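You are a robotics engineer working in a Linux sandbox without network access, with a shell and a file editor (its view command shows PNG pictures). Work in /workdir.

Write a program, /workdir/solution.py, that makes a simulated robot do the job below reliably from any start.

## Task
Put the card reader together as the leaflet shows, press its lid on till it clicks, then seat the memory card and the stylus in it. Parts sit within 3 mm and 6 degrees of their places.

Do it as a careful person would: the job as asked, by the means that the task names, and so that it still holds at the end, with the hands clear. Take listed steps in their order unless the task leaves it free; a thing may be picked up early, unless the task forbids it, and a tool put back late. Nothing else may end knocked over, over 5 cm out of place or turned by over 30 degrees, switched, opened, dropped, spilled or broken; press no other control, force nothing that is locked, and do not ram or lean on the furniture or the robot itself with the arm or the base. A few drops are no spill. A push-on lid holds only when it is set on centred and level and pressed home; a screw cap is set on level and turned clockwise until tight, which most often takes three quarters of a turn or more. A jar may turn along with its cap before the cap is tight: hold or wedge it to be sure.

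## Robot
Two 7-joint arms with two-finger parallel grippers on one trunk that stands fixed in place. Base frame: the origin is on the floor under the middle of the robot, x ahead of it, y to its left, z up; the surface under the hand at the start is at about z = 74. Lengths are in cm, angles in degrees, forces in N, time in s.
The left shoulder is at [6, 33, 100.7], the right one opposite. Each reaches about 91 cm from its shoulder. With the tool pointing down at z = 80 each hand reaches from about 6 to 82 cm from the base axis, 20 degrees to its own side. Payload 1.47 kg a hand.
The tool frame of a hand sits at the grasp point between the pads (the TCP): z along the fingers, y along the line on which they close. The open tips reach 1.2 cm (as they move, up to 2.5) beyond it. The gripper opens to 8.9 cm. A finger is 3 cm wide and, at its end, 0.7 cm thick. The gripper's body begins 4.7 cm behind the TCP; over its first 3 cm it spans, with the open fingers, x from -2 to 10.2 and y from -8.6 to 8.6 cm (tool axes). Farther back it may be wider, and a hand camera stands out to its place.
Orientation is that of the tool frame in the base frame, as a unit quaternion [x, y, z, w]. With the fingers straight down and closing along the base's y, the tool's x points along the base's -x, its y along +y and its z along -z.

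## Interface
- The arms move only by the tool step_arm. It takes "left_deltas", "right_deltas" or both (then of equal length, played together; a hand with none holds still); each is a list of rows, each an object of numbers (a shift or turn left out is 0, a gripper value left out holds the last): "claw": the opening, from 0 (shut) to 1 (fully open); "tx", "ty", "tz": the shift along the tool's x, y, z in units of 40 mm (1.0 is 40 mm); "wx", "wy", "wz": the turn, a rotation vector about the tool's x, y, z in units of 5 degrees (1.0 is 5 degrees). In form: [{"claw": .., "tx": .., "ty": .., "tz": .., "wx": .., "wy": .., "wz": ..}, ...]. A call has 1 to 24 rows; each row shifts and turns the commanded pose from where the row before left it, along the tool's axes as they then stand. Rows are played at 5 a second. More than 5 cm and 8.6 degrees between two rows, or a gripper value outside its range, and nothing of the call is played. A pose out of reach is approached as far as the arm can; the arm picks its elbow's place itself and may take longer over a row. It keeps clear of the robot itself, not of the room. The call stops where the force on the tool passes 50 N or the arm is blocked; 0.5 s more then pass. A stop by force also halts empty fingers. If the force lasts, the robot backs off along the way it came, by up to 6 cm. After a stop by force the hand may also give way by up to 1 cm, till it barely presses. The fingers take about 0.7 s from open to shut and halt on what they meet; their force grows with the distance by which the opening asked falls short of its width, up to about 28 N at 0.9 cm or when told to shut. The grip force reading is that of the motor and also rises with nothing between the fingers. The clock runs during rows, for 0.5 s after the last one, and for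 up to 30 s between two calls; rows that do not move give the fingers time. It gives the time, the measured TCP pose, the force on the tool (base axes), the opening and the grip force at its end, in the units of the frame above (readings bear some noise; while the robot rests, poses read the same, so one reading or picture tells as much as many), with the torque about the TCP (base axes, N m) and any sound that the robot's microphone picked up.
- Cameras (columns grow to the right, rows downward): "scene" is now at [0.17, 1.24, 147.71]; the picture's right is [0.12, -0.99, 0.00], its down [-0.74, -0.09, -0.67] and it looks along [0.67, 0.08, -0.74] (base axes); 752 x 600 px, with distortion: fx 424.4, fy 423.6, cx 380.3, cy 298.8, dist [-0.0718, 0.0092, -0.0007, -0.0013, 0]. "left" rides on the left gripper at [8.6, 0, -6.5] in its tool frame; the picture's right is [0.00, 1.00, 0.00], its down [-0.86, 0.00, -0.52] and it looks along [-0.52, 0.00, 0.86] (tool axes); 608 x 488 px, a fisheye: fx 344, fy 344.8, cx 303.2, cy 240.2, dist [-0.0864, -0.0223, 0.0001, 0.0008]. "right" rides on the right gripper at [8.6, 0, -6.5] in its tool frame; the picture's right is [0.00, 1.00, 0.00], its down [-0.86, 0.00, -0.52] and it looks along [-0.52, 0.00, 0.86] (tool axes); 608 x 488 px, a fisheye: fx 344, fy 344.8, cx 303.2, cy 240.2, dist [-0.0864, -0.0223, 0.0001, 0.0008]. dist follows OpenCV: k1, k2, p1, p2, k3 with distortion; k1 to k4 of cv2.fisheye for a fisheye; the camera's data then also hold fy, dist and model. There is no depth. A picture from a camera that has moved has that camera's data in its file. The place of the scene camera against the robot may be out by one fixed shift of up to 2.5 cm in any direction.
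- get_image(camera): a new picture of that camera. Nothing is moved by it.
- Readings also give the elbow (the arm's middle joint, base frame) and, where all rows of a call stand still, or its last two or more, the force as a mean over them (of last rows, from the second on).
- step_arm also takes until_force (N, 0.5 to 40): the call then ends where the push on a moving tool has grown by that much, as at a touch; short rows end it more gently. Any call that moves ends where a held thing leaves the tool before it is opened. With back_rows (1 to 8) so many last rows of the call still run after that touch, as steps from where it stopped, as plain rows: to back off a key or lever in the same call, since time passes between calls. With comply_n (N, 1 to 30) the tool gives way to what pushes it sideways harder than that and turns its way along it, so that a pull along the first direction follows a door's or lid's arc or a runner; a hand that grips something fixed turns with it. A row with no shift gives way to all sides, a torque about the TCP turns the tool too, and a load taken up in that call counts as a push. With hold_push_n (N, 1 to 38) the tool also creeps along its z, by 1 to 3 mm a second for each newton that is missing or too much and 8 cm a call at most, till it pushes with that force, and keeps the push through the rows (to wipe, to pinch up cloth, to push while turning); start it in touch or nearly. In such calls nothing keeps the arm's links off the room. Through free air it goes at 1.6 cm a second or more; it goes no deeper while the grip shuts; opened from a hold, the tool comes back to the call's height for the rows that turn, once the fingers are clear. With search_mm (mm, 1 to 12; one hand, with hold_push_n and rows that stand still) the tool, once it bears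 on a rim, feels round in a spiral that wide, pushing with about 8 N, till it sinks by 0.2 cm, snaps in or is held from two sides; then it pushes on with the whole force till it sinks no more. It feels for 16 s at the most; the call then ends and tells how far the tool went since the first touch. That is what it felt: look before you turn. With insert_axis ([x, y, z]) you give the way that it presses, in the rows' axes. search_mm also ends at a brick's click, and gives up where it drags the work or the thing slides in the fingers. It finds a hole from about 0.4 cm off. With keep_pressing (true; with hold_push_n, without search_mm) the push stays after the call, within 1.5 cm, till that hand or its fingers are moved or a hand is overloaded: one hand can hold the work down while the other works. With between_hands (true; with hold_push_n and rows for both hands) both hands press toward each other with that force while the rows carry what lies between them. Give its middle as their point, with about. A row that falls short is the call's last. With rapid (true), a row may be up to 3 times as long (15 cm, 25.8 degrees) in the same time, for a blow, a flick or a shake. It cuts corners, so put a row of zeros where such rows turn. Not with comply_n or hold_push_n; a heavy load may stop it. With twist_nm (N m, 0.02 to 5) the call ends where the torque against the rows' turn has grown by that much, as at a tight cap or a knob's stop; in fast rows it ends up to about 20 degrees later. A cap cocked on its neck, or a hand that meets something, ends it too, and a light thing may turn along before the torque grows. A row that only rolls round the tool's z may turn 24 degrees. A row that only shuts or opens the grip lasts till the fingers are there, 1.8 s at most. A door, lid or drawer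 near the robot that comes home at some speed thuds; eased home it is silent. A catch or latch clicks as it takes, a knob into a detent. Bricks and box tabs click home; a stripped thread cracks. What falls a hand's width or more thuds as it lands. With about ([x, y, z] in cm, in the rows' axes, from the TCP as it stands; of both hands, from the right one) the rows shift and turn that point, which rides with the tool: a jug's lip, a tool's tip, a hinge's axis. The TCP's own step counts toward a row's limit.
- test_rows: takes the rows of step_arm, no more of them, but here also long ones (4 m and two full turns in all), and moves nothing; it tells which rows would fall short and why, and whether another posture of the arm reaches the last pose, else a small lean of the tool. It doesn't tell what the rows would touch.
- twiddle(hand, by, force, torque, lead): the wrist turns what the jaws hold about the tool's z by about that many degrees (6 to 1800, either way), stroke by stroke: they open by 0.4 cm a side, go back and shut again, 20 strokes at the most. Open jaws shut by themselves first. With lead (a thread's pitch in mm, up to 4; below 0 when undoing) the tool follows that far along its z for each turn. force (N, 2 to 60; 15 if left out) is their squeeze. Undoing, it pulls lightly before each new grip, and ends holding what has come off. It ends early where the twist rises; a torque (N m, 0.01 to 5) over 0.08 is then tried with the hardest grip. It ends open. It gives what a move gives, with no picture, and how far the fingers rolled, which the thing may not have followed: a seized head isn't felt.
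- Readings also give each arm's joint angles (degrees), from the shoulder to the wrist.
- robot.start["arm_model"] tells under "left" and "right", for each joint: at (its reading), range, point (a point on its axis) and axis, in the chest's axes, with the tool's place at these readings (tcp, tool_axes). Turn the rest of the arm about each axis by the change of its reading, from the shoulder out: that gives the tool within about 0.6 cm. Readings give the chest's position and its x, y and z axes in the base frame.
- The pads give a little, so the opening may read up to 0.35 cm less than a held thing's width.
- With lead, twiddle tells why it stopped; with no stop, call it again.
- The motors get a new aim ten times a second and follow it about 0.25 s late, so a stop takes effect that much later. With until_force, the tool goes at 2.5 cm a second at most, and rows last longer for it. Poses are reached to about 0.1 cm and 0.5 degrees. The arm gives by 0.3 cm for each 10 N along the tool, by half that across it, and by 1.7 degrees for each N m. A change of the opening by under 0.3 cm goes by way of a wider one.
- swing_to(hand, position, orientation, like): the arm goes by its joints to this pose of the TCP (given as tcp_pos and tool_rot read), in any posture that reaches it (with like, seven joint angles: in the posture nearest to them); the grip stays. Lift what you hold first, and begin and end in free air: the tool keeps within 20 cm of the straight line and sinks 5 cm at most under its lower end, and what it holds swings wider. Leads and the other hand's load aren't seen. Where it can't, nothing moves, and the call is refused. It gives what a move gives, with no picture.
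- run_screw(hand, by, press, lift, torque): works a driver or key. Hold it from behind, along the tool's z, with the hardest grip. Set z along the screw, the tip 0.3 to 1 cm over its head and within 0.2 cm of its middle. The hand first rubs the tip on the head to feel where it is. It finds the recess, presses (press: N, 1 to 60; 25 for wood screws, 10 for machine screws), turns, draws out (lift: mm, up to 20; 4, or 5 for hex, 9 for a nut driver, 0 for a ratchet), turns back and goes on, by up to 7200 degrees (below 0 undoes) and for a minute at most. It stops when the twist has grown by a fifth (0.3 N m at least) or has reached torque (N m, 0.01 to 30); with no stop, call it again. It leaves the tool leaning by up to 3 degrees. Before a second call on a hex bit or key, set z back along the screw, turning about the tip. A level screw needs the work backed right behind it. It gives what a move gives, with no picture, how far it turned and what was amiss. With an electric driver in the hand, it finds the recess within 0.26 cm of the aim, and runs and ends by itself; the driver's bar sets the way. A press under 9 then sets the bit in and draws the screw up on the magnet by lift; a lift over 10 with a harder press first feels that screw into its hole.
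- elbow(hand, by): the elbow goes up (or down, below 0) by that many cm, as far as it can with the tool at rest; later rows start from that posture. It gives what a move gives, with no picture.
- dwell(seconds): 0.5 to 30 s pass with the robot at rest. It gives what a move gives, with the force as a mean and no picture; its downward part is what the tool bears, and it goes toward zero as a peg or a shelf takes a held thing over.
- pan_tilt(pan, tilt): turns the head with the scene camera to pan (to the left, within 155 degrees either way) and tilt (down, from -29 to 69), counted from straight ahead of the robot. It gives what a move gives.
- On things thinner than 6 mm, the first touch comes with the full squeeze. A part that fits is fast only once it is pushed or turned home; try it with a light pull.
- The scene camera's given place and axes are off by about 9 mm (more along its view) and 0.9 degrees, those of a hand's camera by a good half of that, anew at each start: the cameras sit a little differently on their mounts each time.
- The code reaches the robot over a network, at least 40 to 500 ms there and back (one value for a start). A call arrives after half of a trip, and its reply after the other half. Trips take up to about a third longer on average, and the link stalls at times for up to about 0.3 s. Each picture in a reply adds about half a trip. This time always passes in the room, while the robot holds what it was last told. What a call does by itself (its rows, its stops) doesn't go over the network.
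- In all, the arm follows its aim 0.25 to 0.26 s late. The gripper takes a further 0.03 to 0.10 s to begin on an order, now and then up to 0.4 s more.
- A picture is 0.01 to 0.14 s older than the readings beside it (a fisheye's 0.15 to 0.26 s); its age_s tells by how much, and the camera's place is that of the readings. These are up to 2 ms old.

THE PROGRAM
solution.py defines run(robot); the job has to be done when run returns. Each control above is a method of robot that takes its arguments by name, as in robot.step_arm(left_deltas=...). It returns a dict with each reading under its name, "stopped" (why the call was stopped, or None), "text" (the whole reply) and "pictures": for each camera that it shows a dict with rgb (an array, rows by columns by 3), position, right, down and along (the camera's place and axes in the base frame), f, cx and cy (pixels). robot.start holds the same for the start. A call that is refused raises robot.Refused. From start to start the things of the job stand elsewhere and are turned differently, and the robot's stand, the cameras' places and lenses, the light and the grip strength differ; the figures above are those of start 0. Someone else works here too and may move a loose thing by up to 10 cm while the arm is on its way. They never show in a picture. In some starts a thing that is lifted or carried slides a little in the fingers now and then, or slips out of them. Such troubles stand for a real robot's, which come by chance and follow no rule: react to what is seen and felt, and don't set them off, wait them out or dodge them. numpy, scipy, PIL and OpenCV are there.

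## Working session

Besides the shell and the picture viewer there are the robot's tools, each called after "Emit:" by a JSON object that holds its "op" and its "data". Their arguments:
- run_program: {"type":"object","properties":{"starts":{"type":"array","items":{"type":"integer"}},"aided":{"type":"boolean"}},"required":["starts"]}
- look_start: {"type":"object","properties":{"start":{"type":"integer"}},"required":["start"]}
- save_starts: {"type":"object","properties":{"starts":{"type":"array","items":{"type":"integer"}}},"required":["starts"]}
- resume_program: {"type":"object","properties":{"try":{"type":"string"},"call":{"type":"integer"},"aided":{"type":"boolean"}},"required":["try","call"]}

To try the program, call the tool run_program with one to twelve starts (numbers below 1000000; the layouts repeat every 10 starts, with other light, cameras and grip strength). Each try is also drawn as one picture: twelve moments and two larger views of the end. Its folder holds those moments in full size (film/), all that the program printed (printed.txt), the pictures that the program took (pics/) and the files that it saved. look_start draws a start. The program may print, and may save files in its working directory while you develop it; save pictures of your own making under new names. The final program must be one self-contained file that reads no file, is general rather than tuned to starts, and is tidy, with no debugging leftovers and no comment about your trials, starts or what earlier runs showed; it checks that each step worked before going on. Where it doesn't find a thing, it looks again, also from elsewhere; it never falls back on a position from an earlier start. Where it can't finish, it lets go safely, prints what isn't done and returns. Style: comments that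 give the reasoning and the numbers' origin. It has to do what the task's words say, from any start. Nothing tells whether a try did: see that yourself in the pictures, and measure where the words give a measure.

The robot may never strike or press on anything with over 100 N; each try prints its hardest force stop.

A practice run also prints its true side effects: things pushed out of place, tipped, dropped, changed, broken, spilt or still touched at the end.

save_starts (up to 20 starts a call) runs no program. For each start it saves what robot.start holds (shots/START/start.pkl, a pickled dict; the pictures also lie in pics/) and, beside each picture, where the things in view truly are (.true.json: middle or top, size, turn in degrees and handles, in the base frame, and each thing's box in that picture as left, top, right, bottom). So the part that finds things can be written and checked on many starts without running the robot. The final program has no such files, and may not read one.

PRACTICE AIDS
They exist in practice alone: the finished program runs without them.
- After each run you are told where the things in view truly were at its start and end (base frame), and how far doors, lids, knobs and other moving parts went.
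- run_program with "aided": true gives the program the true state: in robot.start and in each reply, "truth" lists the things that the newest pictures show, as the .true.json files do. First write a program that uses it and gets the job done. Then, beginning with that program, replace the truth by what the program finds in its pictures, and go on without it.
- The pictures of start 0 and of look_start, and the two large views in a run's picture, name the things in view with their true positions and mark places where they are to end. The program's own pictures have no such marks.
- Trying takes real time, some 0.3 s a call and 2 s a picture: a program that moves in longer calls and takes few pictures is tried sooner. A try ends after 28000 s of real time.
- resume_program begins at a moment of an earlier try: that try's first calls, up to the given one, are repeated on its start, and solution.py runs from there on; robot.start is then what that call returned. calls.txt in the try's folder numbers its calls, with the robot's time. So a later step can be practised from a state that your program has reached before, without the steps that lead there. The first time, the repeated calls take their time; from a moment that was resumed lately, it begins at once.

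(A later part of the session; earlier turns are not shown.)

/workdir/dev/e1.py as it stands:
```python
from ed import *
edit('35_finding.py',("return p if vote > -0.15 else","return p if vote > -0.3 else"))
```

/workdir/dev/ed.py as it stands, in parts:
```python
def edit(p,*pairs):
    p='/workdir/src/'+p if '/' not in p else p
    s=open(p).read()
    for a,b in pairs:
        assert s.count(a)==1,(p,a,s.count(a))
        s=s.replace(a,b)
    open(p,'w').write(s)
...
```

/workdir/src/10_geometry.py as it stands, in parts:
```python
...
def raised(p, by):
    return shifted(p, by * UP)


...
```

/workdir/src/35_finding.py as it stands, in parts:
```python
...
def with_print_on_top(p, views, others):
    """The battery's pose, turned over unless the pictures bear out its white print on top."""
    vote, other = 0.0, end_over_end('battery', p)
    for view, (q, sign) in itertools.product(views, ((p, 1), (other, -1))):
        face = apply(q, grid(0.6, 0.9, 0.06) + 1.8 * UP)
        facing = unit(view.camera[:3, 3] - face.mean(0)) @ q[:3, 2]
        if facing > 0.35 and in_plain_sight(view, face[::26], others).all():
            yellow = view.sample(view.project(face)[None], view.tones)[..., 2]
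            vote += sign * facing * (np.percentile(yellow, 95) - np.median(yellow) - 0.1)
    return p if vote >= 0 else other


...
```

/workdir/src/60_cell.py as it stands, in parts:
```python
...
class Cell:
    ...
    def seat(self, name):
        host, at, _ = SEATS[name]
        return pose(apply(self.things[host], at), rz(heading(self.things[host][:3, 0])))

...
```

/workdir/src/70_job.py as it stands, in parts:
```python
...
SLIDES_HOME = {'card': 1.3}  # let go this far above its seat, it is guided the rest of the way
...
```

```bash
cd /workdir; cat src/70_job.py
```

```text
# ---------------------------------------------------------------------------
# The job
# ---------------------------------------------------------------------------
WORK_SPOT = np.array([46.0, 0.0])  # here both hands reach the reader with any turn of the wrist
TOUCH = 3.0  # N; the force reading's noise stays under 2 N
SLIDES_HOME = {'card': 1.3}  # let go this far above its seat, it is guided the rest of the way
MOST_TRIES = 14  # moves and searches for one part; one to three do when nothing goes wrong


class Job(Cell):
    """Moves the parts, and checks each move."""

    def pick(self, name, move):
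        """Looks closely at a part, then grips it as planned."""
        arm, planned, tool = move.arm, move.start, move.start @ move.grasp
        self.park(self.other(arm))
        relief, opening = self.relief(), min(move.width + 4, FULL_OPENING)
        above = raised(shifted(tool, -2 * tool[:3, 2]), 2.5)
        # A second picture from beside the first tells the height of a part that isn't lying flat.
        spots = np.array([raised(above @ pose(by), up) for up in (0, 2, 4, 7, 10)
                          for by in ([0, 0, 0], [0, 6, 0], [0, -6, 0], [6, 0, 0], [-6, 0, 0])])
        cost = strain(arm.shoulder, spots) + norm(spots[:, :3, 3] - above[:3, 3], 1)
        cost[relief.room(relief.wide, spots, arm.points(opening)) < 1] = np.inf
        first, views = spots[cost.argmin()], []
        cost[norm((spots - first)[:, :2, 3], 1) < 3] = np.inf
        for p in [spots[cost.argmin()]] * int(np.isfinite(cost.min())) + [first]:
            arm.travel(p, relief, opening)
            views.append(arm.look())
        others = scene_of(self.standing(name))
        start = best_pose(views, SHAPES[name], [planned], grid(1.2, 1.2, 0.08), others, toll=0.05)[1]
        guess = measure(name, start, views, self.things, (8, 4, 2, 1.5))
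        if guess.agreement < SEEN:
            self.lost.add(name)
            raise Trouble(f'the {name} is not where it was')
        found = nearest_alike(name, right_way_round(name, guess.pose, views, others), planned)
        self.things[name] = found
        if norm(apply(found, SHAPES[name].corners) - apply(planned, SHAPES[name].corners), 1).max() > 0.7:
            raise Trouble(f'the {name} lies differently from what was thought')

        grasp = found @ move.grasp
        target = grasp @ inverse(views[-1].tool) @ arm.tcp
        arm.travel(raised(target, 2.5), self.relief(), move.width + 2 * GAP)
        self.lost.add(name)  # from here on the fingers may have moved it
        stopped = arm.move(target, 0.3, until_force=TOUCH + 1)
        for _ in range(2):
            if not stopped and norm(arm.tcp[:3, 3] - target[:3, 3]) > 0.1:
                stopped = arm.play([target] * 2, until_force=TOUCH + 1)
        if stopped and arm.tcp[2, 3] > target[2, 3] + 0.2:
            raise Trouble(f'the fingers met something on their way to the {name}')
        if move.pinch and not stopped:
            arm.move(raised(target, -0.4), 0.05, until_force=TOUCH)
        arm.width = move.width
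        arm.grip(0)
        if not arm.holds() or arm.opening > move.width + 0.3:
            arm.grip(arm.opening + 2 * GAP + move.width * (not arm.holds()))
            raise Trouble(f'the fingers missed the {name}')
        arm.load = (name, inverse(grasp) @ raised(found, target[2, 3] - arm.tcp[2, 3]))
        self.lost.discard(name)

    def lift(self, arm):
        """Slowly out of whatever the part stands in."""
        if arm.move(raised(arm.aim, 1.5), 0.4):
            raise Trouble(f'the {arm.load[0]} did not come up')

    def release(self, arm):
        name, in_hand = arm.load
        self.things[name] = arm.tcp @ in_hand
        arm.load = None
        arm.grip(arm.width + 2 * GAP)
        clear = raised(arm.aim, 2.4)  # the deepest grasp
        arm.play(line(arm.aim, clear, 0.4))
        arm.play([raised(clear, 1.5)] * 4, min(arm.width + 4, FULL_OPENING))

    def watch(self, holder, tool, *points):
        """Sets the idle hand's camera to look aslant at points, clear of the holder's way to a pose.

        The holder's own camera can't tell how a part slides or pivots between the pads;
        this one can, if it looks partly along the line on which they close.
        """
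        arm, relief = self.other(holder), self.relief()
        own, middle = arm.points(FULL_OPENING), np.mean(points, 0)
        body = holder.points(min(holder.width + 4, FULL_OPENING))
        ends = (holder.aim, tool, raised(holder.aim, 3), raised(tool, 4))
        busy = np.vstack([apply(p, body) for p in ends + (between(*ends[2:], 0.5),)])
        tree = KDTree(busy)
        screens = [KDTree(busy[norm(busy - point, 1) > 6]) for point in points]
        options = []
        for bearing, distance in itertools.product(range(30, 166, 15), (24, 28, 33)):
            rot = rz(bearing * arm.sign + 180) @ ry(-32) @ DOWN
            eye, _, along = (pose(rot=rot) @ arm.camera_on_tool)[:3, [3, 1, 2]].T
            place = pose(middle - distance * along - eye, rot)
            place = raised(place, max(1.5 - relief.room(relief.wide, place[None], own)[0], 0))
            hidden = [screen.query(np.linspace(point, place[:3, 3] + eye, 18)[3:])[0].min() < 2
                      for point, screen in zip(points, screens)]
            cost = (strain(arm.shoulder, place) + (distance - 24) / 5 + abs(bearing - 100) / 100
                    + 6 * max(0.65 - abs(along @ tool[:3, 1]), 0) + 3 * np.mean(hidden)
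                    - (norm(place[:3, 3] - arm.aim[:3, 3]) < 1.5))
            # The points lie up to 3 cm apart, so 4 cm between them leave about 3 cm of air.
            if tree.query(apply(place, own))[0].min() > 4 and np.isfinite(cost):
                options.append((cost, place))
        if not options:
            raise Trouble('the other hand has no place to look on from')
        place = min(options, key=lambda option: option[0])[1]
        if norm(place[:3, 3] - arm.aim[:3, 3]) > 1.5:
            if norm(arm.aim[:3, 3] - middle) < 28:  # not straight past the holder
                self.park(arm)
            arm.travel(place, relief, FULL_OPENING)

    def both_views(self, arm):
        own, side = arm.look(), self.other(arm).look()
        side.hand += own.hand
        # The two arms' ideas of the room differ by a few millimetres; a fit may take that out.
        side.mount = Mount(side.mount.error, 0.15, 0.2)
        return [own, side]

    def held_guess(self, arm, views, others):
        """Where the held part is. Between flat pads it can only slide, or pivot about their axis.

        Mostly it does neither, and little of it is in sight. So a slide, and still more a
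        pivot, is believed only where it accounts for plainly more edges.
        """
        name, in_hand = arm.load
        shape, tool = SHAPES[name], views[0].tool
        pivot = pose([0, 0, tip_depth(arm.width) - 0.6])
        ranked = []
        for angles, reach, slack, handicap in (([0], 0.16, 0.7, 1.0), ([0], 0.96, 0.7, 1.1),
                                               ([0, -5, 5, -10, 10, -17, 17, -25, 25], 0.96, 4, 1.2)):
            poses = [tool @ pivot @ pose(rot=ry(a)) @ inverse(pivot) @ in_hand for a in angles]
            slides = grid(reach, reach, 0.08) @ (tool[:3, :3] @ rx(90)).T
            p = best_pose(views, shape, poses, slides, others, 1.5, toll=0.06)[1]
            guess = Guess(shape, p, [0.2, 0.1, 0.2, 0.7, slack, 1], tool[:3, :3])
            fit([guess], views, (3, 1.5), others)
            # A point that is missed counts against a pose half as much as a found one for it.
            ranked.append((guess.in_sight * (1.5 * guess.agreement - 0.5 * handicap) / handicap, guess))
        return max(ranked, key=lambda entry: entry[0])[1]

    def reader_guesses(self, name, views, others):
        """Guesses for the parts of the reader by which a part's seat is found, the surest first."""
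        names = [self.landmark()] + [SEATS[name][0]] * (SEATS[name][0] != self.landmark())
        was = self.things[names[0]]
        others = others + scene_of(self.standing(names[0], name))
        turns = [was @ pose(rot=rz(a)) for a in (0, -3, 3)]
        self.move_reader(names[0], best_pose(views, SHAPES[names[0]], turns, grid(0.7, 0.7, 0.07),
                                             others, 1.5, toll=0.1)[1])
        return {n: Guess(SHAPES[n], self.things[n], [0.2, 0.2, 0.1, 0.3, 0.3, 3]) for n in names}

    def adopt_reader(self, guesses):
        first = next(iter(guesses))
        if guesses[first].agreement < 0.3:
            self.lost.add(self.landmark())
            raise Trouble('the reader is not where it was')
        self.move_reader(first, guesses[first].pose)
        for name, guess in guesses.items():
            if guess.agreement > 0.3:
                self.things[name] = guess.pose

    def sight(self, arm):
        """Measures the held part and the reader, with both hands' cameras at once."""
        name = arm.load[0]
        views = self.both_views(arm)
        held = self.held_guess(arm, views, scene_of(self.standing()))
        hosts = self.reader_guesses(name, views, [(held.shape, held.pose)])
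        fit([held, *hosts.values()], views, (4, 2, 1.5), scene_of(self.standing(*hosts)),
            [views[1].mount])
        self.adopt_reader(hosts)
        if held.agreement < 0.25:
            raise Trouble(f'the {name} is not to be made out in the hand')
        arm.load = (name, inverse(views[0].tool) @ held.pose)
        # From the camera's idea of the tool's pose to the arm's own, which the moves go by.
        return arm.tcp @ inverse(views[0].tool)

    def target(self, arm):
        """The tool's pose that puts the held part in its seat."""
        name, in_hand = arm.load
        held, seat = arm.tcp @ in_hand, self.seat(name)
        if name == 'stylus' and abs(heading(seat[:3, :3].T @ held[:3, 0])) > 20:
            seat = pose(seat[:3, 3], rz(heading(held[:3, 0])))  # it is turned once it is in
        return nearest_alike(name, seat, held) @ inverse(in_hand)

    def can_seat(self, arm):
        """Whether the arm reaches, and the fingers have room, with the part held as it now is."""
        tool, relief = raised(self.target(arm), SLIDES_HOME.get(arm.load[0], 0))[None], self.relief()
        points = np.vstack(hand_points(arm.width, arm.width))
        stretch, _, twist, _ = posture(arm.shoulder, tool[0])
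        return stretch < 64.4 and abs(twist) < 165 and relief.room(relief.bare, tool, points)[0] > -0.15

    def beside(self, arm, home):
        """A pose like home, but low over the table next to the reader.

        There the part shows against the plain table, and neither it nor the fingers hide
        the reader from the hand's camera.
        """
        name, in_hand = arm.load
        relief, reader = self.relief(), self.things['shell']
        part = apply(home @ in_hand, SHAPES[name].points[::7])
        shifts = np.vstack([grid(13, 13, 1.0) + (TABLE + height - part[:, 2].min()) * UP
                            for height in (1.5, 3, 5)])
        outside = np.abs(apply(inverse(reader), part + shifts[:, None])[..., :2]) - [4.8, 2.8]
        gap = norm(np.maximum(outside, 0), -1).min(1)
        places = np.array([shifted(home, shift) for shift in shifts])
        eyes = (places @ arm.camera_on_tool)[:, :3, 3]
        cost = strain(arm.shoulder, places) + 0.15 * norm(shifts, 1) + 0.5 * shifts[:, 2]
        for point in (reader[:3, 3], self.seat(name)[:3, 3]):
            cost += (np.degrees(np.arccos(unit(point - eyes) @ home[:3, :3] @ FREE_SIGHT)) / 28) ** 2
        cost += np.where(gap > 0.5, np.maximum(3 - gap, 0), 10)
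        order = np.argsort(cost)[:500]
        clear = order[relief.room(relief.wide, places[order], arm.points()) > 1.0]
        return places[clear[0]] if len(clear) else raised(home, 4)

    def insert(self, arm, goal):
        """Carries the held part to its seat and lowers it in. Tries again where it stops on the rim."""
        name = arm.load[0]
        entry, home = SEATS[name][2], raised(goal, self.seat(name)[2, 3] - goal[2, 3]) @ inverse(arm.load[1])
        self.park(self.other(arm))
        stand_by = self.beside(arm, home)
        arm.travel(stand_by, self.relief())
        self.watch(arm, home, centre_of(name, stand_by @ arm.load[1]), goal[:3, 3] + entry * UP)
        # The clearances, 0.3 to 0.8 mm, are no wider than the arm's scatter, so a second try
        # often does it. From then on it feels for the hole, and every third time it looks again.
        for attempt in range(9):
            if attempt % 3 == 0:
                if attempt:
                    self.lift(arm)
                    arm.travel(stand_by, self.relief())
                home = self.sight(arm) @ self.target(arm)
                if not self.can_seat(arm):
                    raise Trouble(f'the {name} has slid too far in the fingers')
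                arm.travel(raised(home, entry + 0.7), self.relief())
            over = raised(home, entry + 0.3)
            start = raised(arm.aim, max(over[2, 3] - arm.aim[2, 3], 0))
            arm.play(line(arm.aim, start, 0.3) + line(start, over, 0.2)
                     + line(over, raised(home, -0.3), 0.1), until_force=TOUCH)
            if arm.holds() and arm.tcp[2, 3] - home[2, 3] > entry - 0.3 and attempt % 3 and attempt > 1:
                arm.play([arm.aim] * 3, hold_push_n=6, search_mm=3,
                         insert_axis=(arm.aim[:3, :3].T @ -UP).tolist())
            if not arm.holds():
                raise Trouble(f'the {name} left the fingers')
            if arm.tcp[2, 3] - home[2, 3] < entry - 0.3:
                break
        else:
            raise Trouble(f'the {name} does not go in')
        if arm.tcp[2, 3] - home[2, 3] > 0.1 and name != 'lid':
            arm.move(raised(arm.aim, home[2, 3] - arm.aim[2, 3] - 0.4), 0.1, until_force=8)

    def turn_in_seat(self, arm):
        """Turns the stylus in its sleeve, the way round that keeps the last joint off its stop."""
        name, in_hand = arm.load
        held = arm.tcp @ in_hand
        turn = wrap(heading(self.seat(name)[:3, 0]) - heading(held[:3, 0]))
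        if abs(arm.twist + turn) > 180:
            turn -= 360 * np.sign(turn)
        angles = np.linspace(0, turn, int(abs(turn) / 6) + 2)
        arm.play([pose(held[:3, 3], rz(a) @ held[:3, :3]) @ inverse(in_hand) for a in np.r_[angles, turn]])

    def inspect(self, name, arm):
        """Looks with both cameras whether a part, let go of, is in its seat and the rest still are."""
        views = self.both_views(arm)
        if name == 'lid':
            return self.inspect_lid(views)
        hosts = self.reader_guesses(name, views, [(SHAPES[name], self.things[name])])
        others = scene_of(self.standing(name))
        seat = nearest_alike(name, self.seat(name), self.things[name])
        shifts = np.vstack([raised(np.eye(4), z)[:3, 3] + grid(0.3, 0.3, 0.1)
                            for z in np.arange(-0.3, 1.0, 0.1)])
        start = best_pose(views, SHAPES[name], [self.things[name], seat], shifts, others, 1.5, 0.05)[1]
        part = Guess(SHAPES[name], start, [0.3, 0.3, 0.3, 6, 6, 8])
        fit([part, *hosts.values()], views, (6, 4, 2, 1.5), scene_of(self.standing(name, *hosts)),
            [views[1].mount])
        self.things[name] = right_way_round(name, part.pose, views, others)
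        if part.agreement < SEEN:
            self.lost.add(name)
        self.adopt_reader(hosts)
        for earlier in list(self.seated):
            self.check(earlier, views)
        return name not in self.lost and self.in_seat(name)

    def inspect_lid(self, views):
        """The lid hides all the rest; if it is level and low, it lies round the shell's rim."""
        seat, others = self.seat('lid'), scene_of(self.standing('lid', *self.seated))
        start = best_pose(views, SHAPES['lid'], [seat], grid(0.8, 0.8, 0.08), others, 1.5, 0.05)[1]
        lid = Guess(SHAPES['lid'], start, [0.3, 0.3, 0.3, 4, 4, 4])
        fit([lid], views, (6, 4, 2, 1.5), others, [views[1].mount])
        if lid.agreement < SEEN:
            self.lost.add('lid')
        elif lid.pose[2, 3] < seat[2, 3] + 0.3:
            self.move_reader('lid', lid.pose)
        self.things['lid'] = lid.pose
        return 'lid' not in self.lost and self.in_seat('lid')

    def press_lid(self, arm):
        """Presses on the lid with the tips of both fingers, one over each long wall, till it clicks."""
        opening = 3.6  # the light pipe passes between the tips
        top = self.things['lid'] @ pose([0, 0, 2.4 + tip_depth(opening)])
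        tools = np.array([pose(top[:3, 3], attitude(heading(top[:3, 0]) + a)) for a in (0, 180)])
        tool = tools[(strain(arm.shoulder, tools) + norm(tools - arm.aim, (1, 2))).argmin()]
        self.watch(arm, tool, self.things['lid'][:3, 3] + UP)
        arm.travel(raised(tool, 1.0), self.relief(), opening)
        arm.move(raised(tool, -1.0), 0.1, until_force=TOUCH)
        for force in (22, 36):  # the catches take between 10 and 20 N
            if not arm.clicks:
                arm.play([arm.aim] * 12, hold_push_n=force)
        # The fingers spread under the load, and a call ends where they spring back.
        for _ in range(3):
            if not arm.move(raised(tool, 4), 0.4):
                break
        arm.play([arm.aim] * 3, FULL_OPENING)
        self.things['lid'] = self.seat('lid')

    def set_down(self, arm, goal):
        """Puts the held part on the table, and sees how it has come to rest."""
        name = arm.load[0]
        self.park(self.other(arm))
        arm.travel(raised(goal @ inverse(arm.load[1]), 1.5), self.relief())
        views, others = [arm.look()], scene_of(self.standing())
        held = self.held_guess(arm, views, others)
        fit([held], views, (4, 2, 1.5), others)
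        if held.agreement > SEEN:
            arm.load = (name, inverse(views[0].tool) @ held.pose)
        tool = nearest_alike(name, goal, arm.tcp @ arm.load[1]) @ inverse(arm.load[1])
        arm.play(line(arm.aim, raised(tool, 1), 0.4, 3) + line(raised(tool, 1), raised(tool, -1), 0.15),
                 until_force=TOUCH)
        self.release(arm)
        guess = measure(name, self.things[name], [arm.look()], self.things, (8, 4, 2, 1.5))
        self.things[name] = guess.pose
        if guess.agreement < SEEN:
            self.lost.add(name)

    def unload(self, arm):
        """Puts what a hand holds on a free spot, in the way of resting that is easiest to reach."""
        name, in_hand = arm.load
        spot = self.spare_spot(name)
        goals = np.array([rest @ turn for rest in rests_at(name, spot) for turn in SYMMETRIES[name]])
        costs = hand_costs([arm], goals @ inverse(in_hand), arm.width, self.relief(), False)[0]
        as_held = resting(name, (arm.tcp @ in_hand)[:3, :3], spot)
        self.set_down(arm, goals[costs.argmin()] if np.isfinite(costs.min()) else as_held)

    def goals(self, name):
        """Where a part is to go, with an added cost for poses that need one more move."""
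        if name == 'shell':
            spot = self.free_spot(WORK_SPOT, 12, name)
            return [(pose(spot, rz(yaw)), 0) for yaw in (0, 180)]
        if SEATS[name][0] not in self.seated:  # its seat is still to come: about there
            return [(pose([*WORK_SPOT, TABLE + 0.5]), 0)]
        if name == 'stylus' and not self.only_turned(name):
            return [(self.seat(name) @ pose(rot=rz(yaw)), 3 * bool(yaw)) for yaw in range(0, 360, 30)]
        return [(self.seat(name), 0), (raised(self.seat(name), SLIDES_HOME.get(name, 0)), 2)]

    def only_turned(self, name):
        return name == 'stylus' and (np.abs(self.misfit(name)[:3]) < [0.3, 0.3, 9]).all()

    def spare_spot(self, name):
        """A free spot for a part to wait on, beside the place of the work."""
        work = self.things['shell'][:2, 3] if self.seated else self.free_spot(WORK_SPOT, 12, 'shell')
        side = 1 if centre_of(name, self.things[name])[1] > work[1] else -1
        return self.free_spot(work[:2] + [2, 17 * side], 9, name)

    def plan(self, name, direct=True):
        return plan(name, self.things[name], self.goals(name), self.spare_spot(name), self.arms,
                    self.relief(name), direct)

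    def neighbours(self, name):
        """The loose parts by their distance from a part, seen from above; the nearest first."""
        def points(part):
            return apply(self.things[part], SHAPES[part].points[::4])[:, :2]

        outline = cv2.convexHull(points(name).astype(np.float32))
        return sorted((min(-cv2.pointPolygonTest(outline, tuple(q), True) for q in points(part)), part)
                      for part in STEPS if part in self.things and part not in self.seated + [name])

    def put_aside(self, name):
        move = self.plan(name, direct=False)
        if move is None:
            raise Trouble(f'there is no way to get hold of the {name}')
        self.pick(name, move)
        self.lift(move.arm)
        self.set_down(move.arm, move.goal)

    def advance(self, name):
        """Makes the next move toward getting a part into its place."""
        for needed in (self.landmark(), name):
            if needed in self.lost:
                return self.search(needed)
        arm = next((arm for arm in self.arms if arm.load), None)
        if arm:
            if arm.load[0] != name or name == 'shell' or not self.can_seat(arm):
                return self.unload(arm)
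            goal = self.target(arm) @ arm.load[1]
        else:
            distance, nearest = (self.neighbours(name) + [(np.inf, None)])[0]
            move = None if name == 'shell' and distance < 0.1 else self.plan(name)
            if move is None and distance < 6 and nearest != 'shell':
                return self.search(nearest) if nearest in self.lost else self.put_aside(nearest)
            if move is None:
                self.lost.add(name)  # a closer look may show one
                raise Trouble(f'there is no way to get hold of the {name}')
            arm, goal = move.arm, move.goal
            turning = self.only_turned(name)
            self.pick(name, move)
            if not turning:
                self.lift(arm)
            if name == 'shell' or not move.final:
                self.set_down(arm, goal)
                if move.final and name not in self.lost:
                    self.seated.append(name)
                return None
        arm.clicks = 0
        if self.only_turned(name):
            self.turn_in_seat(arm)
            self.watch(arm, arm.aim, centre_of(name, self.things[name]))
        else:
            self.insert(arm, goal)
        self.release(arm)
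        if name == 'lid':
            self.press_lid(arm)
        # Short of its catches the lid stands 1 to 2 mm high.
        if self.inspect(name, arm) and (name != 'lid' or arm.clicks or self.misfit(name)[1] < 0.05):
            self.seated.append(name)
        return None

    def recover(self):
        """After trouble: notes what the hands still hold, and lifts them out of the work."""
        for arm in self.arms:
            arm.play([arm.aim] * 2)
            if arm.load and not arm.holds():
                name, in_hand = arm.load
                self.things[name] = resting(name, RESTS[name][0], (arm.tcp @ in_hand)[:2, 3])
                self.lost.add(name)
                arm.load = None
            arm.move(raised(arm.aim, np.clip(TABLE + 12 - arm.aim[2, 3], 0, 4)), 0.4)
            if arm.load:
                self.things[arm.load[0]] = arm.tcp @ arm.load[1]

    def still_to_do(self):
        return [name for name in STEPS if name not in self.seated]

    def work(self):
        """Takes the steps in their order; gives up where one of them keeps going wrong."""
        self.survey()
        tries = dict.fromkeys(STEPS, 0)
        while self.still_to_do() and max(tries.values()) < MOST_TRIES and self.vain_searches < 2:
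            name = self.still_to_do()[0]
            tries[name] += 1
            try:
                self.advance(name)
            except (Trouble, self.robot.Refused) as trouble:
                print(f'{name}: {trouble}')
                self.recover()

    def withdraw(self):
        """Puts down what is still held, and takes both hands clear."""
        for arm in self.arms:
            if arm.load:
                self.unload(arm)
        for arm in self.arms:
            self.park(arm)


def run(robot):
    job = Job(robot)
    for stage in (job.work, job.withdraw):
        try:
            stage()
        except (Trouble, robot.Refused) as trouble:
            print(trouble)
            job.recover()
    missing = job.still_to_do()
    print('Not in place: ' + ', '.join(missing) if missing else 'The card reader is put together.')
```

```bash
cd /workdir; cat dev/ed.py dev/t5.py dev/t8.py dev/logs.py dev/z.py; ls runs | tail -30
```

```text
def edit(p,*pairs):
    p='/workdir/src/'+p if '/' not in p else p
    s=open(p).read()
    for a,b in pairs:
        assert s.count(a)==1,(p,a,s.count(a))
        s=s.replace(a,b)
    open(p,'w').write(s)
def between(p,a,b,new):
    p='/workdir/src/'+p if '/' not in p else p
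    s=open(p).read();assert s.count(a)==1,(a,s.count(a));i=s.index(a);j=s.index(b,i+1) if b else len(s)
    open(p,'w').write(s[:i]+new+s[j:])
from tools import *
for s in map(int,sys.argv[1].split(',')):
    V,S,T=survey_views(s);t0=time.time()
    for k in (0,4): 
        V[k].mount.error=np.eye(4);calibrate(V[k:k+4])
    things={'leaflet':refine_leaflet(find_leaflet(S),V)};G={};tm={}
    t=T['leaflet'];print('==',s,'leaflet',(things['leaflet']@[0,9.55,0,1])[:2]-t['centre'][:2],round(heading(things['leaflet'][:3,0])-t['yaw'],1),round(time.time()-t0,1))
    for n in SEARCH_ORDER:
        t0=time.time();g=find(n,V,things);tm[n]=time.time()-t0
        if g is None: print(n,'NONE',round(time.time()-t0,1));continue
        things[n]=g.pose;G[n]=g
    t0=time.time();m0=[merr(V[k].mount) for k in (0,4)];recalibrate(V,things);print('recal %.1fs'%(time.time()-t0),*[np.round(merr(V[k].mount)-m,2) for k,m in zip((0,4),m0)])
    for n,g in G.items():
        if n in T:
            p=things[n];t=T[n];print('%-8s'%n,np.round(g.centre-t['centre'],2),np.round(centre_of(n,p)-t['centre'],2),'yaw %.0f/%.0f tilt %.0f/%.0f'%(heading(p[:3,0]),t['yaw'],angle_between(p[:3,2],UP),t['tilt']),'agr %.2f'%g.agreement,'%.1fs'%tm[n],'' if laid_flat(n,p) is not None else 'free')
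    pickle.dump(things,open(f'dev/things{s}.pkl','wb'))
from tools import *
class A:
    def __init__(s,side): s.side=side;s.sign=1 if side=='left' else -1;s.shoulder=np.array([6,33*s.sign,100.7]);s.load=None
def fake(things,seated=()):
    j=Job.__new__(Job);j.arms=[A('left'),A('right')];j.things=dict(things);j.lost=set();j.seated=list(seated);return j
def show(n,r): print('  ',n, None if r is None else (r.arm.side, 'w%.2f' % r.width, 'cost %.1f' % r.cost, 'final' * r.final, 'tilt %.0f->%.0f' % (angle_between((r.start@r.grasp)[:3, 2], -UP), angle_between((r.goal @ r.grasp)[:3, 2], -UP)), 'grasp',r.grasp[:3,3].round(2),'tool x,y at goal',(r.goal@r.grasp)[:2,0].round(1),(r.goal@r.grasp)[:2,1].round(1)))
if __name__=='__main__':
  for s in map(int,sys.argv[1].split(',')):
    j=fake(pickle.load(open(f'dev/things{s}.pkl','rb')));print('==',s)
    for n in STEPS:
        for k in range(5):
            t0=time.time()
            d,near=(j.neighbours(n)+[(np.inf,None)])[0]
            m=None if n=='shell' and d<.1 else j.plan(n);w=n
            if m is None and d<6: w=near;m=j.plan(near,False)
            show(n+('' if w==n else ' aside '+w),m)
            if m is None: break
            j.things[w]=m.goal
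            if w==n and m.final: break
        if n!='shell': j.things[n]=j.seat(n)
        j.seated.append(n)
from tools import *
def load(run):
    L=pickle.load(open(f'/workdir/runs/{run}/log.pkl','rb'));V={};C={};last=None
    class Lazy(dict):
        def __getitem__(s,n):
            e=dict.__getitem__(s,n)
            if isinstance(e,View): return e
            d=e[1];g=d['given']
            v=View(dict(rgb=cv2.imdecode(d['rgb'],1),right=g[:3,0],down=g[:3,1],along=g[:3,2],position=g[:3,3],f=d['focal'][0],fy=d['focal'][1],cx=d['middle'][0],cy=d['middle'][1],dist=d['dist'],model='fisheye'),Mount(d['error']))
            v.tool=d['tool'];v.side=d['side'];v.n=d['n'];v.things=e[2];v.load=e[3];v.hand=[]
            if len(e)>4: v.seated,v.lost=e[4],e[5]
            for y,p in d['hand']:
                o=round(2*(y-1.42),2);v.hand+=[(finger_shape(o),p),(knuckle_shape(o),p)]
            v.truth={NAMES.get(t['name'],t['name']):t for t in C[n][4].get('truth') or []}
            s[n]=v;return v
    V=Lazy()
    for e in L:
        if e[0]=='view': dict.__setitem__(V,e[1]['n'],e)
        elif e[0]=='call': C[e[1]]=e
    return V,C
def raw(v): return np.ascontiguousarray(v.rgb[::-1,::-1,::-1])
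def tcp_of(c,side): r=c[4];return pose(r[side+'_tcp_pos'],Rotation.from_quat(r[side+'_tool_rot']).as_matrix())
def dstr(a, b):
    d = inverse(a) @ b
    return 'mm%s deg%s' % (np.round(10 * d[:3, 3], 1), np.round(turn_vector(d[:3, :3]), 1))
def label(im,t): cv2.putText(im,str(t),(4,16),0,.55,(0,0,255),2);return im
# zooms: run, picture numbers; centred on the held part (or named thing); overlay of the state known at the next picture
from logs import *
run=sys.argv[1];V,C=load(run);ims=[];half=float(sys.argv[3]) if len(sys.argv)>3 else 4;name=sys.argv[4] if len(sys.argv)>4 else None
keys=sorted(V)
for n in map(int,sys.argv[2].split(',')):
    v=V[n];h=v if v.load else (V[n-1] if n-1 in V and V[n-1].load else None)
    if name: c=centre_of(name,v.things[name]);items=[(SHAPES[name],v.things[name])]
    else: p=h.tool@h.load[1];c=centre_of(h.load[0],p);items=[(SHAPES[h.load[0]],p)]
    ims.append(label(overlay(v,items if len(sys.argv)<6 else [],c,half,n=420,g=.7),n))
sheet(ims,4,'/tmp/a.png')
003_start7
004_start6
005_start0
005_start1
005_start2
005_start3
005_start4
005_start5
005_start6
005_start7
005_start8
005_start9
006_start7
007_start7
008_start7
009_start0
009_start6
009_start7
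010_start0
010_start1
010_start2
010_start3
010_start4
010_start8
011_start0
011_start3
011_start7
012_start0
012_start7
013_start0
```

```bash
cd /workdir/dev; python - <<'E'
from ed import *
edit('70_job.py',("""        return [(self.seat(name), 0), (raised(self.seat(name), SLIDES_HOME.get(name, 0)), 2)]
""","""        short = [(raised(self.seat(name), SLIDES_HOME[name]), 2)] if name in SLIDES_HOME else []
        return [(self.seat(name), 0)] + short
"""))
edit('35_finding.py',("np.median(yellow) - 0.1)\n    return p if vote >= 0 else other","np.median(yellow) - 0.15)\n    return p if vote >= -0.03 else other"))
E
cd /workdir; cat dev/tools.py; dev/build.sh dev/debug.py; export OMP_NUM_THREADS=1; (python dev/t5.py 0,1,2,3,4 > /tmp/t5a.txt 2>&1 &  python dev/t5.py 5,6,7,8,9 > /tmp/t5b.txt 2>&1; wait); cat /tmp/t5a.txt /tmp/t5b.txt
```

```text
import sys,glob,pickle,json,time
sys.path.insert(0,'/workdir/dev')
for f in sorted(glob.glob('/workdir/src/*.py')): exec(compile(open(f).read(),f,'exec'))
from vis import pic,sheet,gam
np.set_printoptions(precision=3,suppress=True,linewidth=160)
def overlay(view,items,t,half,n=520,g=.8,others=(),asp=.75,color=True):
    """zoom on t with the outlines of (shape,pose) items"""
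    c=view.project(np.array(t,float)); d=norm(np.array(t)-view.camera[:3,3]); hp=half/d*view.focal[0]
    s=n/2/hp; M=np.array([[-s,0,n/2+s*c[0]],[0,-s,n*asp/2+s*c[1]]])
    if not view.fisheye: M=np.array([[s,0,n/2-s*c[0]],[0,s,n*asp/2-s*c[1]]])
    im=gam(cv2.warpAffine(np.ascontiguousarray(view.rgb[...,::-1]),M,(n,int(n*asp)),flags=cv2.INTER_CUBIC),g).copy()
    for k,(sh,p) in enumerate(items):
        o=Outline(view,sh,p,others=list(others)+[x for j,x in enumerate(items) if j!=k],most=5000)
        off,w=o.match(p,2)
        for uv,a,b in zip(view.project(apply(p,o.points)),off,w):
            q=M@np.r_[uv,1]
            cv2.circle(im,(int(q[0]*16),int(q[1]*16)),14,(0,255,255) if (b>.3 and abs(a)<.7) else (255,0,255),-1,cv2.LINE_AA,4)
    return im
def ortho(view,p,z,w,h,s=80,g=.8,c=(0,0),grid=1.):
    u,v=np.meshgrid((np.arange(int(w*s))+.5)/s-w/2+c[0],c[1]+h/2-(np.arange(int(h*s))+.5)/s)
    m=view.project(apply(p,np.stack([u,v,0*u+z],-1))).astype(np.float32)
    im=gam(cv2.remap(view.rgb,m[...,0],m[...,1],cv2.INTER_CUBIC)[...,::-1],g).copy()
    for x in np.arange(-20,20,grid):
        for y in np.arange(-20,20,grid):
            cv2.drawMarker(im,(int((x-c[0]+w/2)*s),int((h/2-y+c[1])*s)),(0,255,255) if abs(x)+abs(y)>1e-6 else (0,0,255),cv2.MARKER_CROSS,5)
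    return im
def merr(m): return np.r_[m.error[:3,3],turn_vector(m.error[:3,:3])]
def pstr(p): return '%s yaw %.2f tilt %.2f'%(p[:3,3],heading(p[:3,0]),angle_between(p[:3,2],UP))
def refine(build,P,free,items,reach=2,iters=4,prior=.1):
    """items: list of (views,pose). Fits the dims in dict P (keys free), poses fixed."""
    P=dict(P);P0=dict(P)
    def edges(sh): return np.concatenate([q.edges for s in sh.solids for q in [s]+s.cuts])
    for it in range(iters):
        sh=build(**P);E0=edges(sh)
        dE=[(edges(build(**{**P,k:P[k]+1e-3}))-E0)/1e-3 for k in free]
        H=np.eye(len(free))/prior**2;b=np.array([P0[k]-P[k] for k in free])/prior**2
        for views,p in items:
            for v in views:
                o=Outline(v,sh,p,most=5000);off,w=o.match(p,reach);w=w/(1+(off/(.35*reach))**2)
                e=sh.edge[o.index];s=sh.share[o.index][:,None];uv=v.project(apply(p,o.points))
                J=np.stack([((v.project(apply(p,o.points+1e-3*(d[e,0]*(1-s)+d[e,1]*s)))-uv)*o.across).sum(1)/1e-3 for d in dE],1)
                H+=J.T@(J*w[:,None]);b+=J.T@(w*off)
        for k,x in zip(free,np.linalg.solve(H,b)): P[k]=float(P[k]+x)
    return P
def show(P): print(', '.join('%s=%.3f'%kv for kv in P.items()))
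def pair(v): return v
FLAT=[3,3,.001,.01,.01,20]; FREE=[3,3,3,20,20,20]
def nominal(s,c):
    d=pickle.load(open(f'/workdir/shots/{s}/start.pkl','rb'))
    v=View(d['pictures'][c],Mount()); T=pose(d[c+'_tcp_pos'],Rotation.from_quat(d[c+'_tool_rot']).as_matrix())
    return pose((inverse(T)@v.given)[:3,3],ry(-31.05)@rz(90))
def _box(x0,x1,y0,y1,z0,z1): return prism(rect(x0,x1,min(y0,y1),max(y0,y1)),z0,z1,(.1,.1,.1))
def fing0(w):
    t=2.46-5.5+np.sqrt(5.5**2-(w/2-.9)**2);h=w/2;out=[]
    for s in(-1,1):
        out+=[_box(-1.52,1.52,s*(h+.16),s*(h+.74),t-3.55,t),prism(oblong(3.72,2.96,.2),0,.14,(.1,.1,.1),place=pose([0,s*(h+(.02 if s>0 else .16)),t-1.82],np.array([[0,1,0],[0,0,1],[1,0,0.]]))),_box(-.75,.75,s*(h+.74),s*(h+1.42),t-3.5,t-.96)]
    return Shape(out)
def calib0(pics,ws,N):
    m=Mount();V=[View(p,m) for p in pics]
    # dark silhouette search for a first shift
    G=[Guess(fing0(w),v.given@inverse(N),[.001]*3+[.001]*3) for v,w in zip(V,ws)]
    for reach in (40,30,20,12,8,4,2,2):
        m0=m.error.copy()
        for v,g in zip(V,G): fit([g],[v],(reach,),mounts=[m])
    print('calib',merr(m),[round(g.agreement,2) for g in G]);return m
NAMES={'reader shell':'shell','circuit board':'board','battery pack':'battery','brass sleeve':'sleeve','red button':'button','light pipe':'pipe','memory card':'card','reader stylus tool':'stylus','reader lid':'lid','leaflet':'leaflet'}
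def truth_of(L):
    T={}
    for r in L.values():
        for t in r.get('truth') or []: T[NAMES.get(t['name'],t['name'])]=t
    return T
def survey_views(s,run='005'):
    M=pickle.load(open('/workdir/dev/mounts005.pkl','rb'))
    L=pickle.load(open(f'/workdir/runs/{run}_start{s}/log.pkl','rb'));V=[]
    for c in('left','right'):
        m=Mount();m.error=M[s,c];N=inverse(nominal(s,c))
        for i in range(4):
            v=View(pic(L[c+str(i)]),m);T=v.given@N;v.hand=[(finger_shape(8.88),T),(knuckle_shape(8.88),T)];V.append(v)
    return V,View(pic(L['scene']),Mount()),truth_of(L)
== 0 leaflet [0.085 0.069] -0.4 5.1
recal 3.9s [ 0.1  -0.05 -0.   -0.07 -0.37  0.1 ] [ 0.03  0.    0.04 -0.1  -0.03  0.03]
lid      [-0.09  0.07  0.  ] [-0.07  0.01  0.  ] yaw -98/-98 tilt 0/0 agr 0.69 7.5s 
battery  [-0.09  0.08 -0.  ] [-0.07  0.04  0.  ] yaw 173/-7 tilt 0/0 agr 0.86 1.0s 
board    [-0.07  0.04 -0.01] [-0.05  0.04 -0.01] yaw -156/-156 tilt 0/0 agr 0.72 2.0s 
button   [-0.01  0.07 -0.  ] [-0.02  0.01  0.  ] yaw -45/164 tilt 0/0 agr 0.81 1.3s 
pipe     [-0.16  0.06  0.  ] [-0.09  0.05  0.  ] yaw -7/-106 tilt 0/0 agr 0.94 1.3s 
card     [-0.16  0.05 -0.04] [-0.1   0.04 -0.02] yaw -89/-90 tilt 2/0 agr 0.92 0.2s free
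sleeve   [-0.05  0.02 -0.  ] [-0.    0.01  0.  ] yaw -4/-64 tilt 0/0 agr 0.56 4.8s 
stylus   [-0.06  0.05  0.06] [-0.04  0.02  0.09] yaw -14/-13 tilt 80/79 agr 0.56 9.3s free
shell    [-0.09  0.08  0.05] [-0.08  0.04  0.05] yaw -98/-98 tilt 0/0 agr 0.63 3.3s 
== 1 leaflet [0.189 0.018] 0.1 5.7
recal 3.4s [ 0.07 -0.09 -0.11 -0.08 -0.13 -0.02] [ 0.09  0.04 -0.01  0.2  -0.23  0.15]
lid      [-0.07  0.03  0.  ] [-0.09  0.05  0.  ] yaw -3/-3 tilt 0/0 agr 0.68 4.1s 
battery  [ 0.    0.09 -0.  ] [-0.04  0.06  0.  ] yaw 121/-60 tilt 0/0 agr 0.87 2.7s 
board    [ 0.02  0.08 -0.01] [-0.05  0.07 -0.01] yaw 1/1 tilt 0/0 agr 0.76 3.1s 
button   [-0.01 -0.06 -0.  ] [-0.03 -0.03  0.  ] yaw 21/32 tilt 0/0 agr 0.69 3.8s 
pipe     [-0.01  0.02 -0.  ] [-0.07 -0.01 -0.  ] yaw -11/44 tilt 0/0 agr 0.83 1.3s 
card     [ 0.02  0.09 -0.02] [-0.02  0.05 -0.02] yaw -90/-90 tilt 1/0 agr 0.87 0.2s free
sleeve   [0.01 0.05 0.  ] [-0.04  0.01  0.  ] yaw -2/59 tilt 0/0 agr 0.66 3.4s 
stylus   [ 0.05  0.06 -0.02] [-0.03  0.02  0.03] yaw -54/-54 tilt 90/90 agr 0.55 7.0s free
shell    [0.01 0.02 0.05] [-0.02  0.    0.05] yaw -64/-64 tilt 0/0 agr 0.65 6.3s 
== 2 leaflet [ 0.393 -0.15 ] -0.1 6.3
recal 3.3s [ 0.05  0.01 -0.04  0.1  -0.21  0.01] [ 0.04  0.05  0.03  0.25 -0.09  0.07]
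lid      [0.13 0.01 0.  ] [ 0.07 -0.01  0.  ] yaw 170/171 tilt 0/0 agr 0.75 3.5s 
battery  [0.14 0.09 0.  ] [0.11 0.01 0.  ] yaw 30/30 tilt 0/0 agr 0.93 3.2s 
board    [ 0.1   0.1  -0.01] [ 0.08 -0.   -0.01] yaw 130/130 tilt 0/0 agr 0.77 2.1s 
button   [ 0.1 -0.1  0. ] [ 0.06 -0.09  0.  ] yaw -7/-2 tilt 0/0 agr 0.78 1.1s 
pipe     [ 0.03 -0.05  0.  ] [-0.02 -0.04 -0.  ] yaw -10/-172 tilt 0/0 agr 0.89 1.8s 
card     [ 0.07  0.   -0.01] [-0.02 -0.02  0.02] yaw -89/-90 tilt 1/0 agr 0.88 0.3s free
sleeve   [ 0.14  0.02 -0.  ] [ 0.07 -0.03  0.  ] yaw -8/-132 tilt 0/0 agr 0.74 1.3s 
stylus   [ 0.19  0.01 -0.12] [ 0.13 -0.05 -0.09] yaw -140/-140 tilt 89/90 agr 0.58 9.0s free
shell    [0.1  0.03 0.05] [ 0.07 -0.01  0.05] yaw -122/-122 tilt 0/0 agr 0.69 10.0s 
== 3 leaflet [ 0.052 -0.072] 0.0 6.4
recal 4.0s [ 0.04 -0.1   0.07 -0.18 -0.12 -0.05] [ 0.05 -0.03  0.07 -0.33  0.03  0.1 ]
lid      [-0.01 -0.06  0.  ] [-0.   -0.06  0.  ] yaw 174/174 tilt 0/0 agr 0.69 3.5s 
battery  [-0.01 -0.04  0.  ] [ 0.03 -0.07  0.  ] yaw 89/-91 tilt 0/0 agr 0.63 1.4s 
board    [-0.06 -0.1   0.06] [-0.03 -0.1  -0.04] yaw 32/32 tilt 16/16 agr 0.77 1.9s free
button   [-0.05 -0.06  0.  ] [ 0.02 -0.05  0.  ] yaw -4/164 tilt 0/0 agr 0.84 0.9s 
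pipe     [-0.17 -0.03  0.  ] [0.   0.01 0.  ] yaw -11/48 tilt 0/0 agr 0.89 2.3s 
card     [-0.06  0.   -0.28] [-0.01  0.   -0.04] yaw -90/-90 tilt 1/0 agr 0.70 0.2s free
sleeve   [-0.04  0.01  0.  ] [-0.02 -0.01  0.  ] yaw -29/140 tilt 0/0 agr 0.81 0.8s 
stylus   [-0.15  0.05  0.09] [-0.03 -0.01  0.07] yaw 167/-13 tilt 0/0 agr 0.62 5.6s free
shell    [-0.16 -0.06  0.05] [-0.    0.01  0.05] yaw 12/12 tilt 0/0 agr 0.70 4.0s 
== 4 leaflet [ 0.093 -0.084] -0.3 5.0
recal 3.4s [ 0.09 -0.15 -0.   -0.5  -0.38 -0.01] [-0.02 -0.02  0.    0.03  0.08 -0.01]
lid      [-0.17  0.09  0.  ] [-0.09 -0.02  0.  ] yaw -141/-141 tilt 0/0 agr 0.59 4.9s 
battery  [-0.14  0.06  0.  ] [ 0.01 -0.02  0.  ] yaw 90/90 tilt 0/0 agr 0.78 1.6s 
board    [-0.   -0.08 -0.04] [-0.   -0.08 -0.  ] yaw -60/-60 tilt 13/13 agr 0.66 2.3s free
button   [ 0.01 -0.04  0.  ] [-0.01  0.01 -0.  ] yaw -25/169 tilt 0/0 agr 0.89 1.7s 
pipe     [ 0.   -0.09 -0.  ] [-0.03 -0.08  0.  ] yaw -13/111 tilt 0/0 agr 0.79 6.3s 
card     [-0.06 -0.    0.03] [-0.09  0.03  0.02] yaw -90/-90 tilt 1/0 agr 0.86 0.2s free
sleeve   [-0.03 -0.01 -0.  ] [-0.06 -0.03 -0.  ] yaw -2/-158 tilt 0/0 agr 0.62 4.8s 
stylus   [ 0.    0.02 -0.06] [-0.03  0.02 -0.07] yaw -136/-137 tilt 95/95 agr 0.63 7.9s free
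shell    [-0.02 -0.04  0.05] [-0.05 -0.04  0.05] yaw -97/-96 tilt 0/0 agr 0.64 3.5s 
== 5 leaflet [0.422 0.055] 0.6 4.7
recal 2.8s [ 0.08 -0.06  0.01 -0.09 -0.31  0.03] [-0.03  0.1   0.    0.52  0.15  0.02]
lid      [ 0.02 -0.    0.  ] [-0.03 -0.03  0.  ] yaw 106/106 tilt 0/0 agr 0.58 7.0s 
battery  [-0.03  0.05  0.  ] [-0.02 -0.03  0.  ] yaw 134/-46 tilt 0/0 agr 0.75 1.9s 
board    [ 0.13 -0.14 -0.01] [-0.01 -0.03 -0.01] yaw -93/-93 tilt 0/0 agr 0.66 1.8s 
button   [ 0.14 -0.05  0.  ] [ 0. -0.  0.] yaw -37/54 tilt 0/0 agr 0.88 1.0s 
pipe     [ 0.1  -0.14 -0.  ] [-0.03 -0.05 -0.  ] yaw -21/-160 tilt 0/0 agr 0.79 1.2s 
card     [ 0.12 -0.13 -0.  ] [ 0.03 -0.04 -0.13] yaw -90/-90 tilt 1/0 agr 0.94 0.1s free
sleeve   [ 0.07 -0.14  0.  ] [-0.07 -0.01 -0.  ] yaw 0/-142 tilt 0/0 agr 0.74 1.6s 
stylus   [ 0.02 -0.18  0.25] [-0.01 -0.14  0.07] yaw 147/146 tilt 81/79 agr 0.55 9.9s free
shell    [ 0.13 -0.12  0.05] [ 0.02 -0.01  0.05] yaw -86/-86 tilt 0/0 agr 0.78 2.7s 
== 6 leaflet [ 0.043 -0.08 ] 0.1 5.8
recal 2.5s [-0.01 -0.03 -0.05 -0.23 -0.02 -0.11] [-0.05 -0.    0.02 -0.04  0.25 -0.08]
lid      [-0.07 -0.04  0.  ] [-0.   -0.03  0.  ] yaw 161/161 tilt 0/0 agr 0.75 9.2s 
battery  [-0.04 -0.04 -0.  ] [ 0.01 -0.03  0.  ] yaw 57/57 tilt 0/0 agr 0.82 1.6s 
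board    [-0.1   0.02 -0.01] [-0.03  0.   -0.01] yaw -179/-179 tilt 0/0 agr 0.83 3.0s 
button   [-0.06 -0.04  0.  ] [-0.03  0.02  0.  ] yaw 12/152 tilt 0/0 agr 0.95 1.5s 
pipe     [-0.07 -0.12 -0.  ] [-0.02 -0.04 -0.  ] yaw -7/-133 tilt 0/0 agr 0.85 1.2s 
card     [-0.11 -0.07 -0.01] [-0.04 -0.01 -0.09] yaw -90/-90 tilt 2/0 agr 0.90 0.2s free
sleeve   [-0.07 -0.03  0.  ] [-0.01  0.03  0.  ] yaw -19/76 tilt 0/0 agr 0.84 1.4s 
stylus   [-0.05 -0.03  0.01] [0.01 0.02 0.01] yaw -81/-81 tilt 90/90 agr 0.72 8.4s 
shell    [-0.01 -0.07  0.05] [ 0.01 -0.04  0.05] yaw 49/49 tilt 0/0 agr 0.68 6.2s 
== 7 leaflet [ 0.145 -0.094] 0.6 5.1
recal 3.8s [ 0.04 -0.02 -0.04 -0.06 -0.07 -0.05] [-0.02  0.01  0.04  0.04  0.11 -0.02]
lid      [0.03 0.02 0.  ] [0.02 0.02 0.  ] yaw -72/-72 tilt 0/0 agr 0.77 4.8s 
battery  [-0.   -0.07  0.  ] [-0.01 -0.05  0.  ] yaw 120/120 tilt 0/0 agr 0.87 1.4s 
board    [-0.03 -0.04 -0.01] [-0.03 -0.03 -0.01] yaw -146/-146 tilt 0/0 agr 0.84 3.0s 
button   [ 0.01 -0.1  -0.  ] [ 0.   -0.09  0.  ] yaw 18/18 tilt 0/0 agr 0.89 1.0s 
pipe     [-0.01 -0.01 -0.  ] [-0.01 -0.01 -0.  ] yaw -24/32 tilt 0/0 agr 0.93 1.7s 
card     [-0.08 -0.06  0.06] [-0.04 -0.02 -0.01] yaw -89/-90 tilt 1/0 agr 0.95 0.2s free
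sleeve   [-0.03 -0.08 -0.  ] [-0.04 -0.06 -0.  ] yaw -24/93 tilt 0/0 agr 0.86 0.8s 
stylus   [ 0.22 -0.08  0.01] [ 0.24 -0.01  0.01] yaw 23/28 tilt 90/90 agr 0.71 15.6s 
shell    [ 0.02 -0.02  0.05] [ 0.03 -0.    0.05] yaw 78/78 tilt 0/0 agr 0.71 3.2s 
== 8 leaflet [0.057 0.072] -0.2 5.4
recal 4.0s [ 0.09 -0.04 -0.06  0.07 -0.44  0.03] [-0.03  0.01 -0.    0.1   0.17 -0.04]
lid      [0.01 0.07 0.  ] [-0.09 -0.05  0.  ] yaw 60/60 tilt 0/0 agr 0.63 4.5s 
battery  [-0.11  0.17 -0.  ] [-0.13 -0.02  0.  ] yaw 40/40 tilt 0/0 agr 0.76 3.6s 
board    [-0.04  0.13 -0.01] [-0.1   0.01 -0.01] yaw -134/-134 tilt 0/0 agr 0.52 6.2s 
button   [-0.06 -0.08 -0.  ] [-0.12 -0.04 -0.  ] yaw -31/123 tilt 0/0 agr 0.70 2.5s 
pipe     [-0.12 -0.06 -0.01] [-0.14  0.01 -0.01] yaw -83/-170 tilt 90/90 agr 0.73 0.9s 
card     [-0.12 -0.04 -0.  ] [-0.16  0.03  0.01] yaw -90/-90 tilt 8/8 agr 0.80 0.2s free
sleeve   [ 0.06  0.12 -0.  ] [-0.06  0.04  0.  ] yaw 16/-179 tilt 0/0 agr 0.54 3.7s 
stylus   [-0.06 -0.14  0.01] [-0.05 -0.06 -0.09] yaw -26/-166 tilt 81/77 agr 0.61 20.6s free
shell    [-0.04 -0.05  0.05] [-0.07 -0.    0.05] yaw -75/-75 tilt 0/0 agr 0.72 3.8s 
== 9 leaflet [ 0.139 -0.025] -0.4 5.5
recal 2.9s [-0.05  0.09  0.02  0.23  0.16 -0.14] [-0.04  0.01  0.06 -0.19  0.03 -0.05]
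lid      [-0.03  0.03  0.  ] [ 0.01 -0.06  0.  ] yaw -14/-14 tilt 0/0 agr 0.66 4.0s 
battery  [ 0.07 -0.09  0.  ] [ 0.03 -0.06  0.  ] yaw 150/150 tilt 0/0 agr 0.88 3.0s 
board    [-0.02 -0.05 -0.01] [ 0.03 -0.04 -0.01] yaw 16/16 tilt 0/0 agr 0.82 2.7s 
button   [-0.07 -0.   -0.  ] [ 0.03 -0.06 -0.  ] yaw 10/-43 tilt 0/0 agr 0.87 1.2s 
pipe     [-0.2  -0.02  0.32] [ 0.01 -0.05 -0.  ] yaw -13/-33 tilt 1/0 agr 0.92 1.2s 
card     [-0.05  0.08  0.  ] [ 0.04 -0.01 -0.03] yaw -89/-90 tilt 1/0 agr 0.90 0.3s free
sleeve   [-0.05  0.01  0.  ] [ 0.04 -0.06 -0.  ] yaw -19/127 tilt 0/0 agr 0.77 1.3s 
stylus   [0.03 0.04 0.09] [ 0.09 -0.    0.04] yaw -130/-130 tilt 103/102 agr 0.59 8.9s free
shell    [ 0.03 -0.    0.05] [ 0.09 -0.    0.05] yaw -84/-84 tilt 0/0 agr 0.66 3.7s 
```

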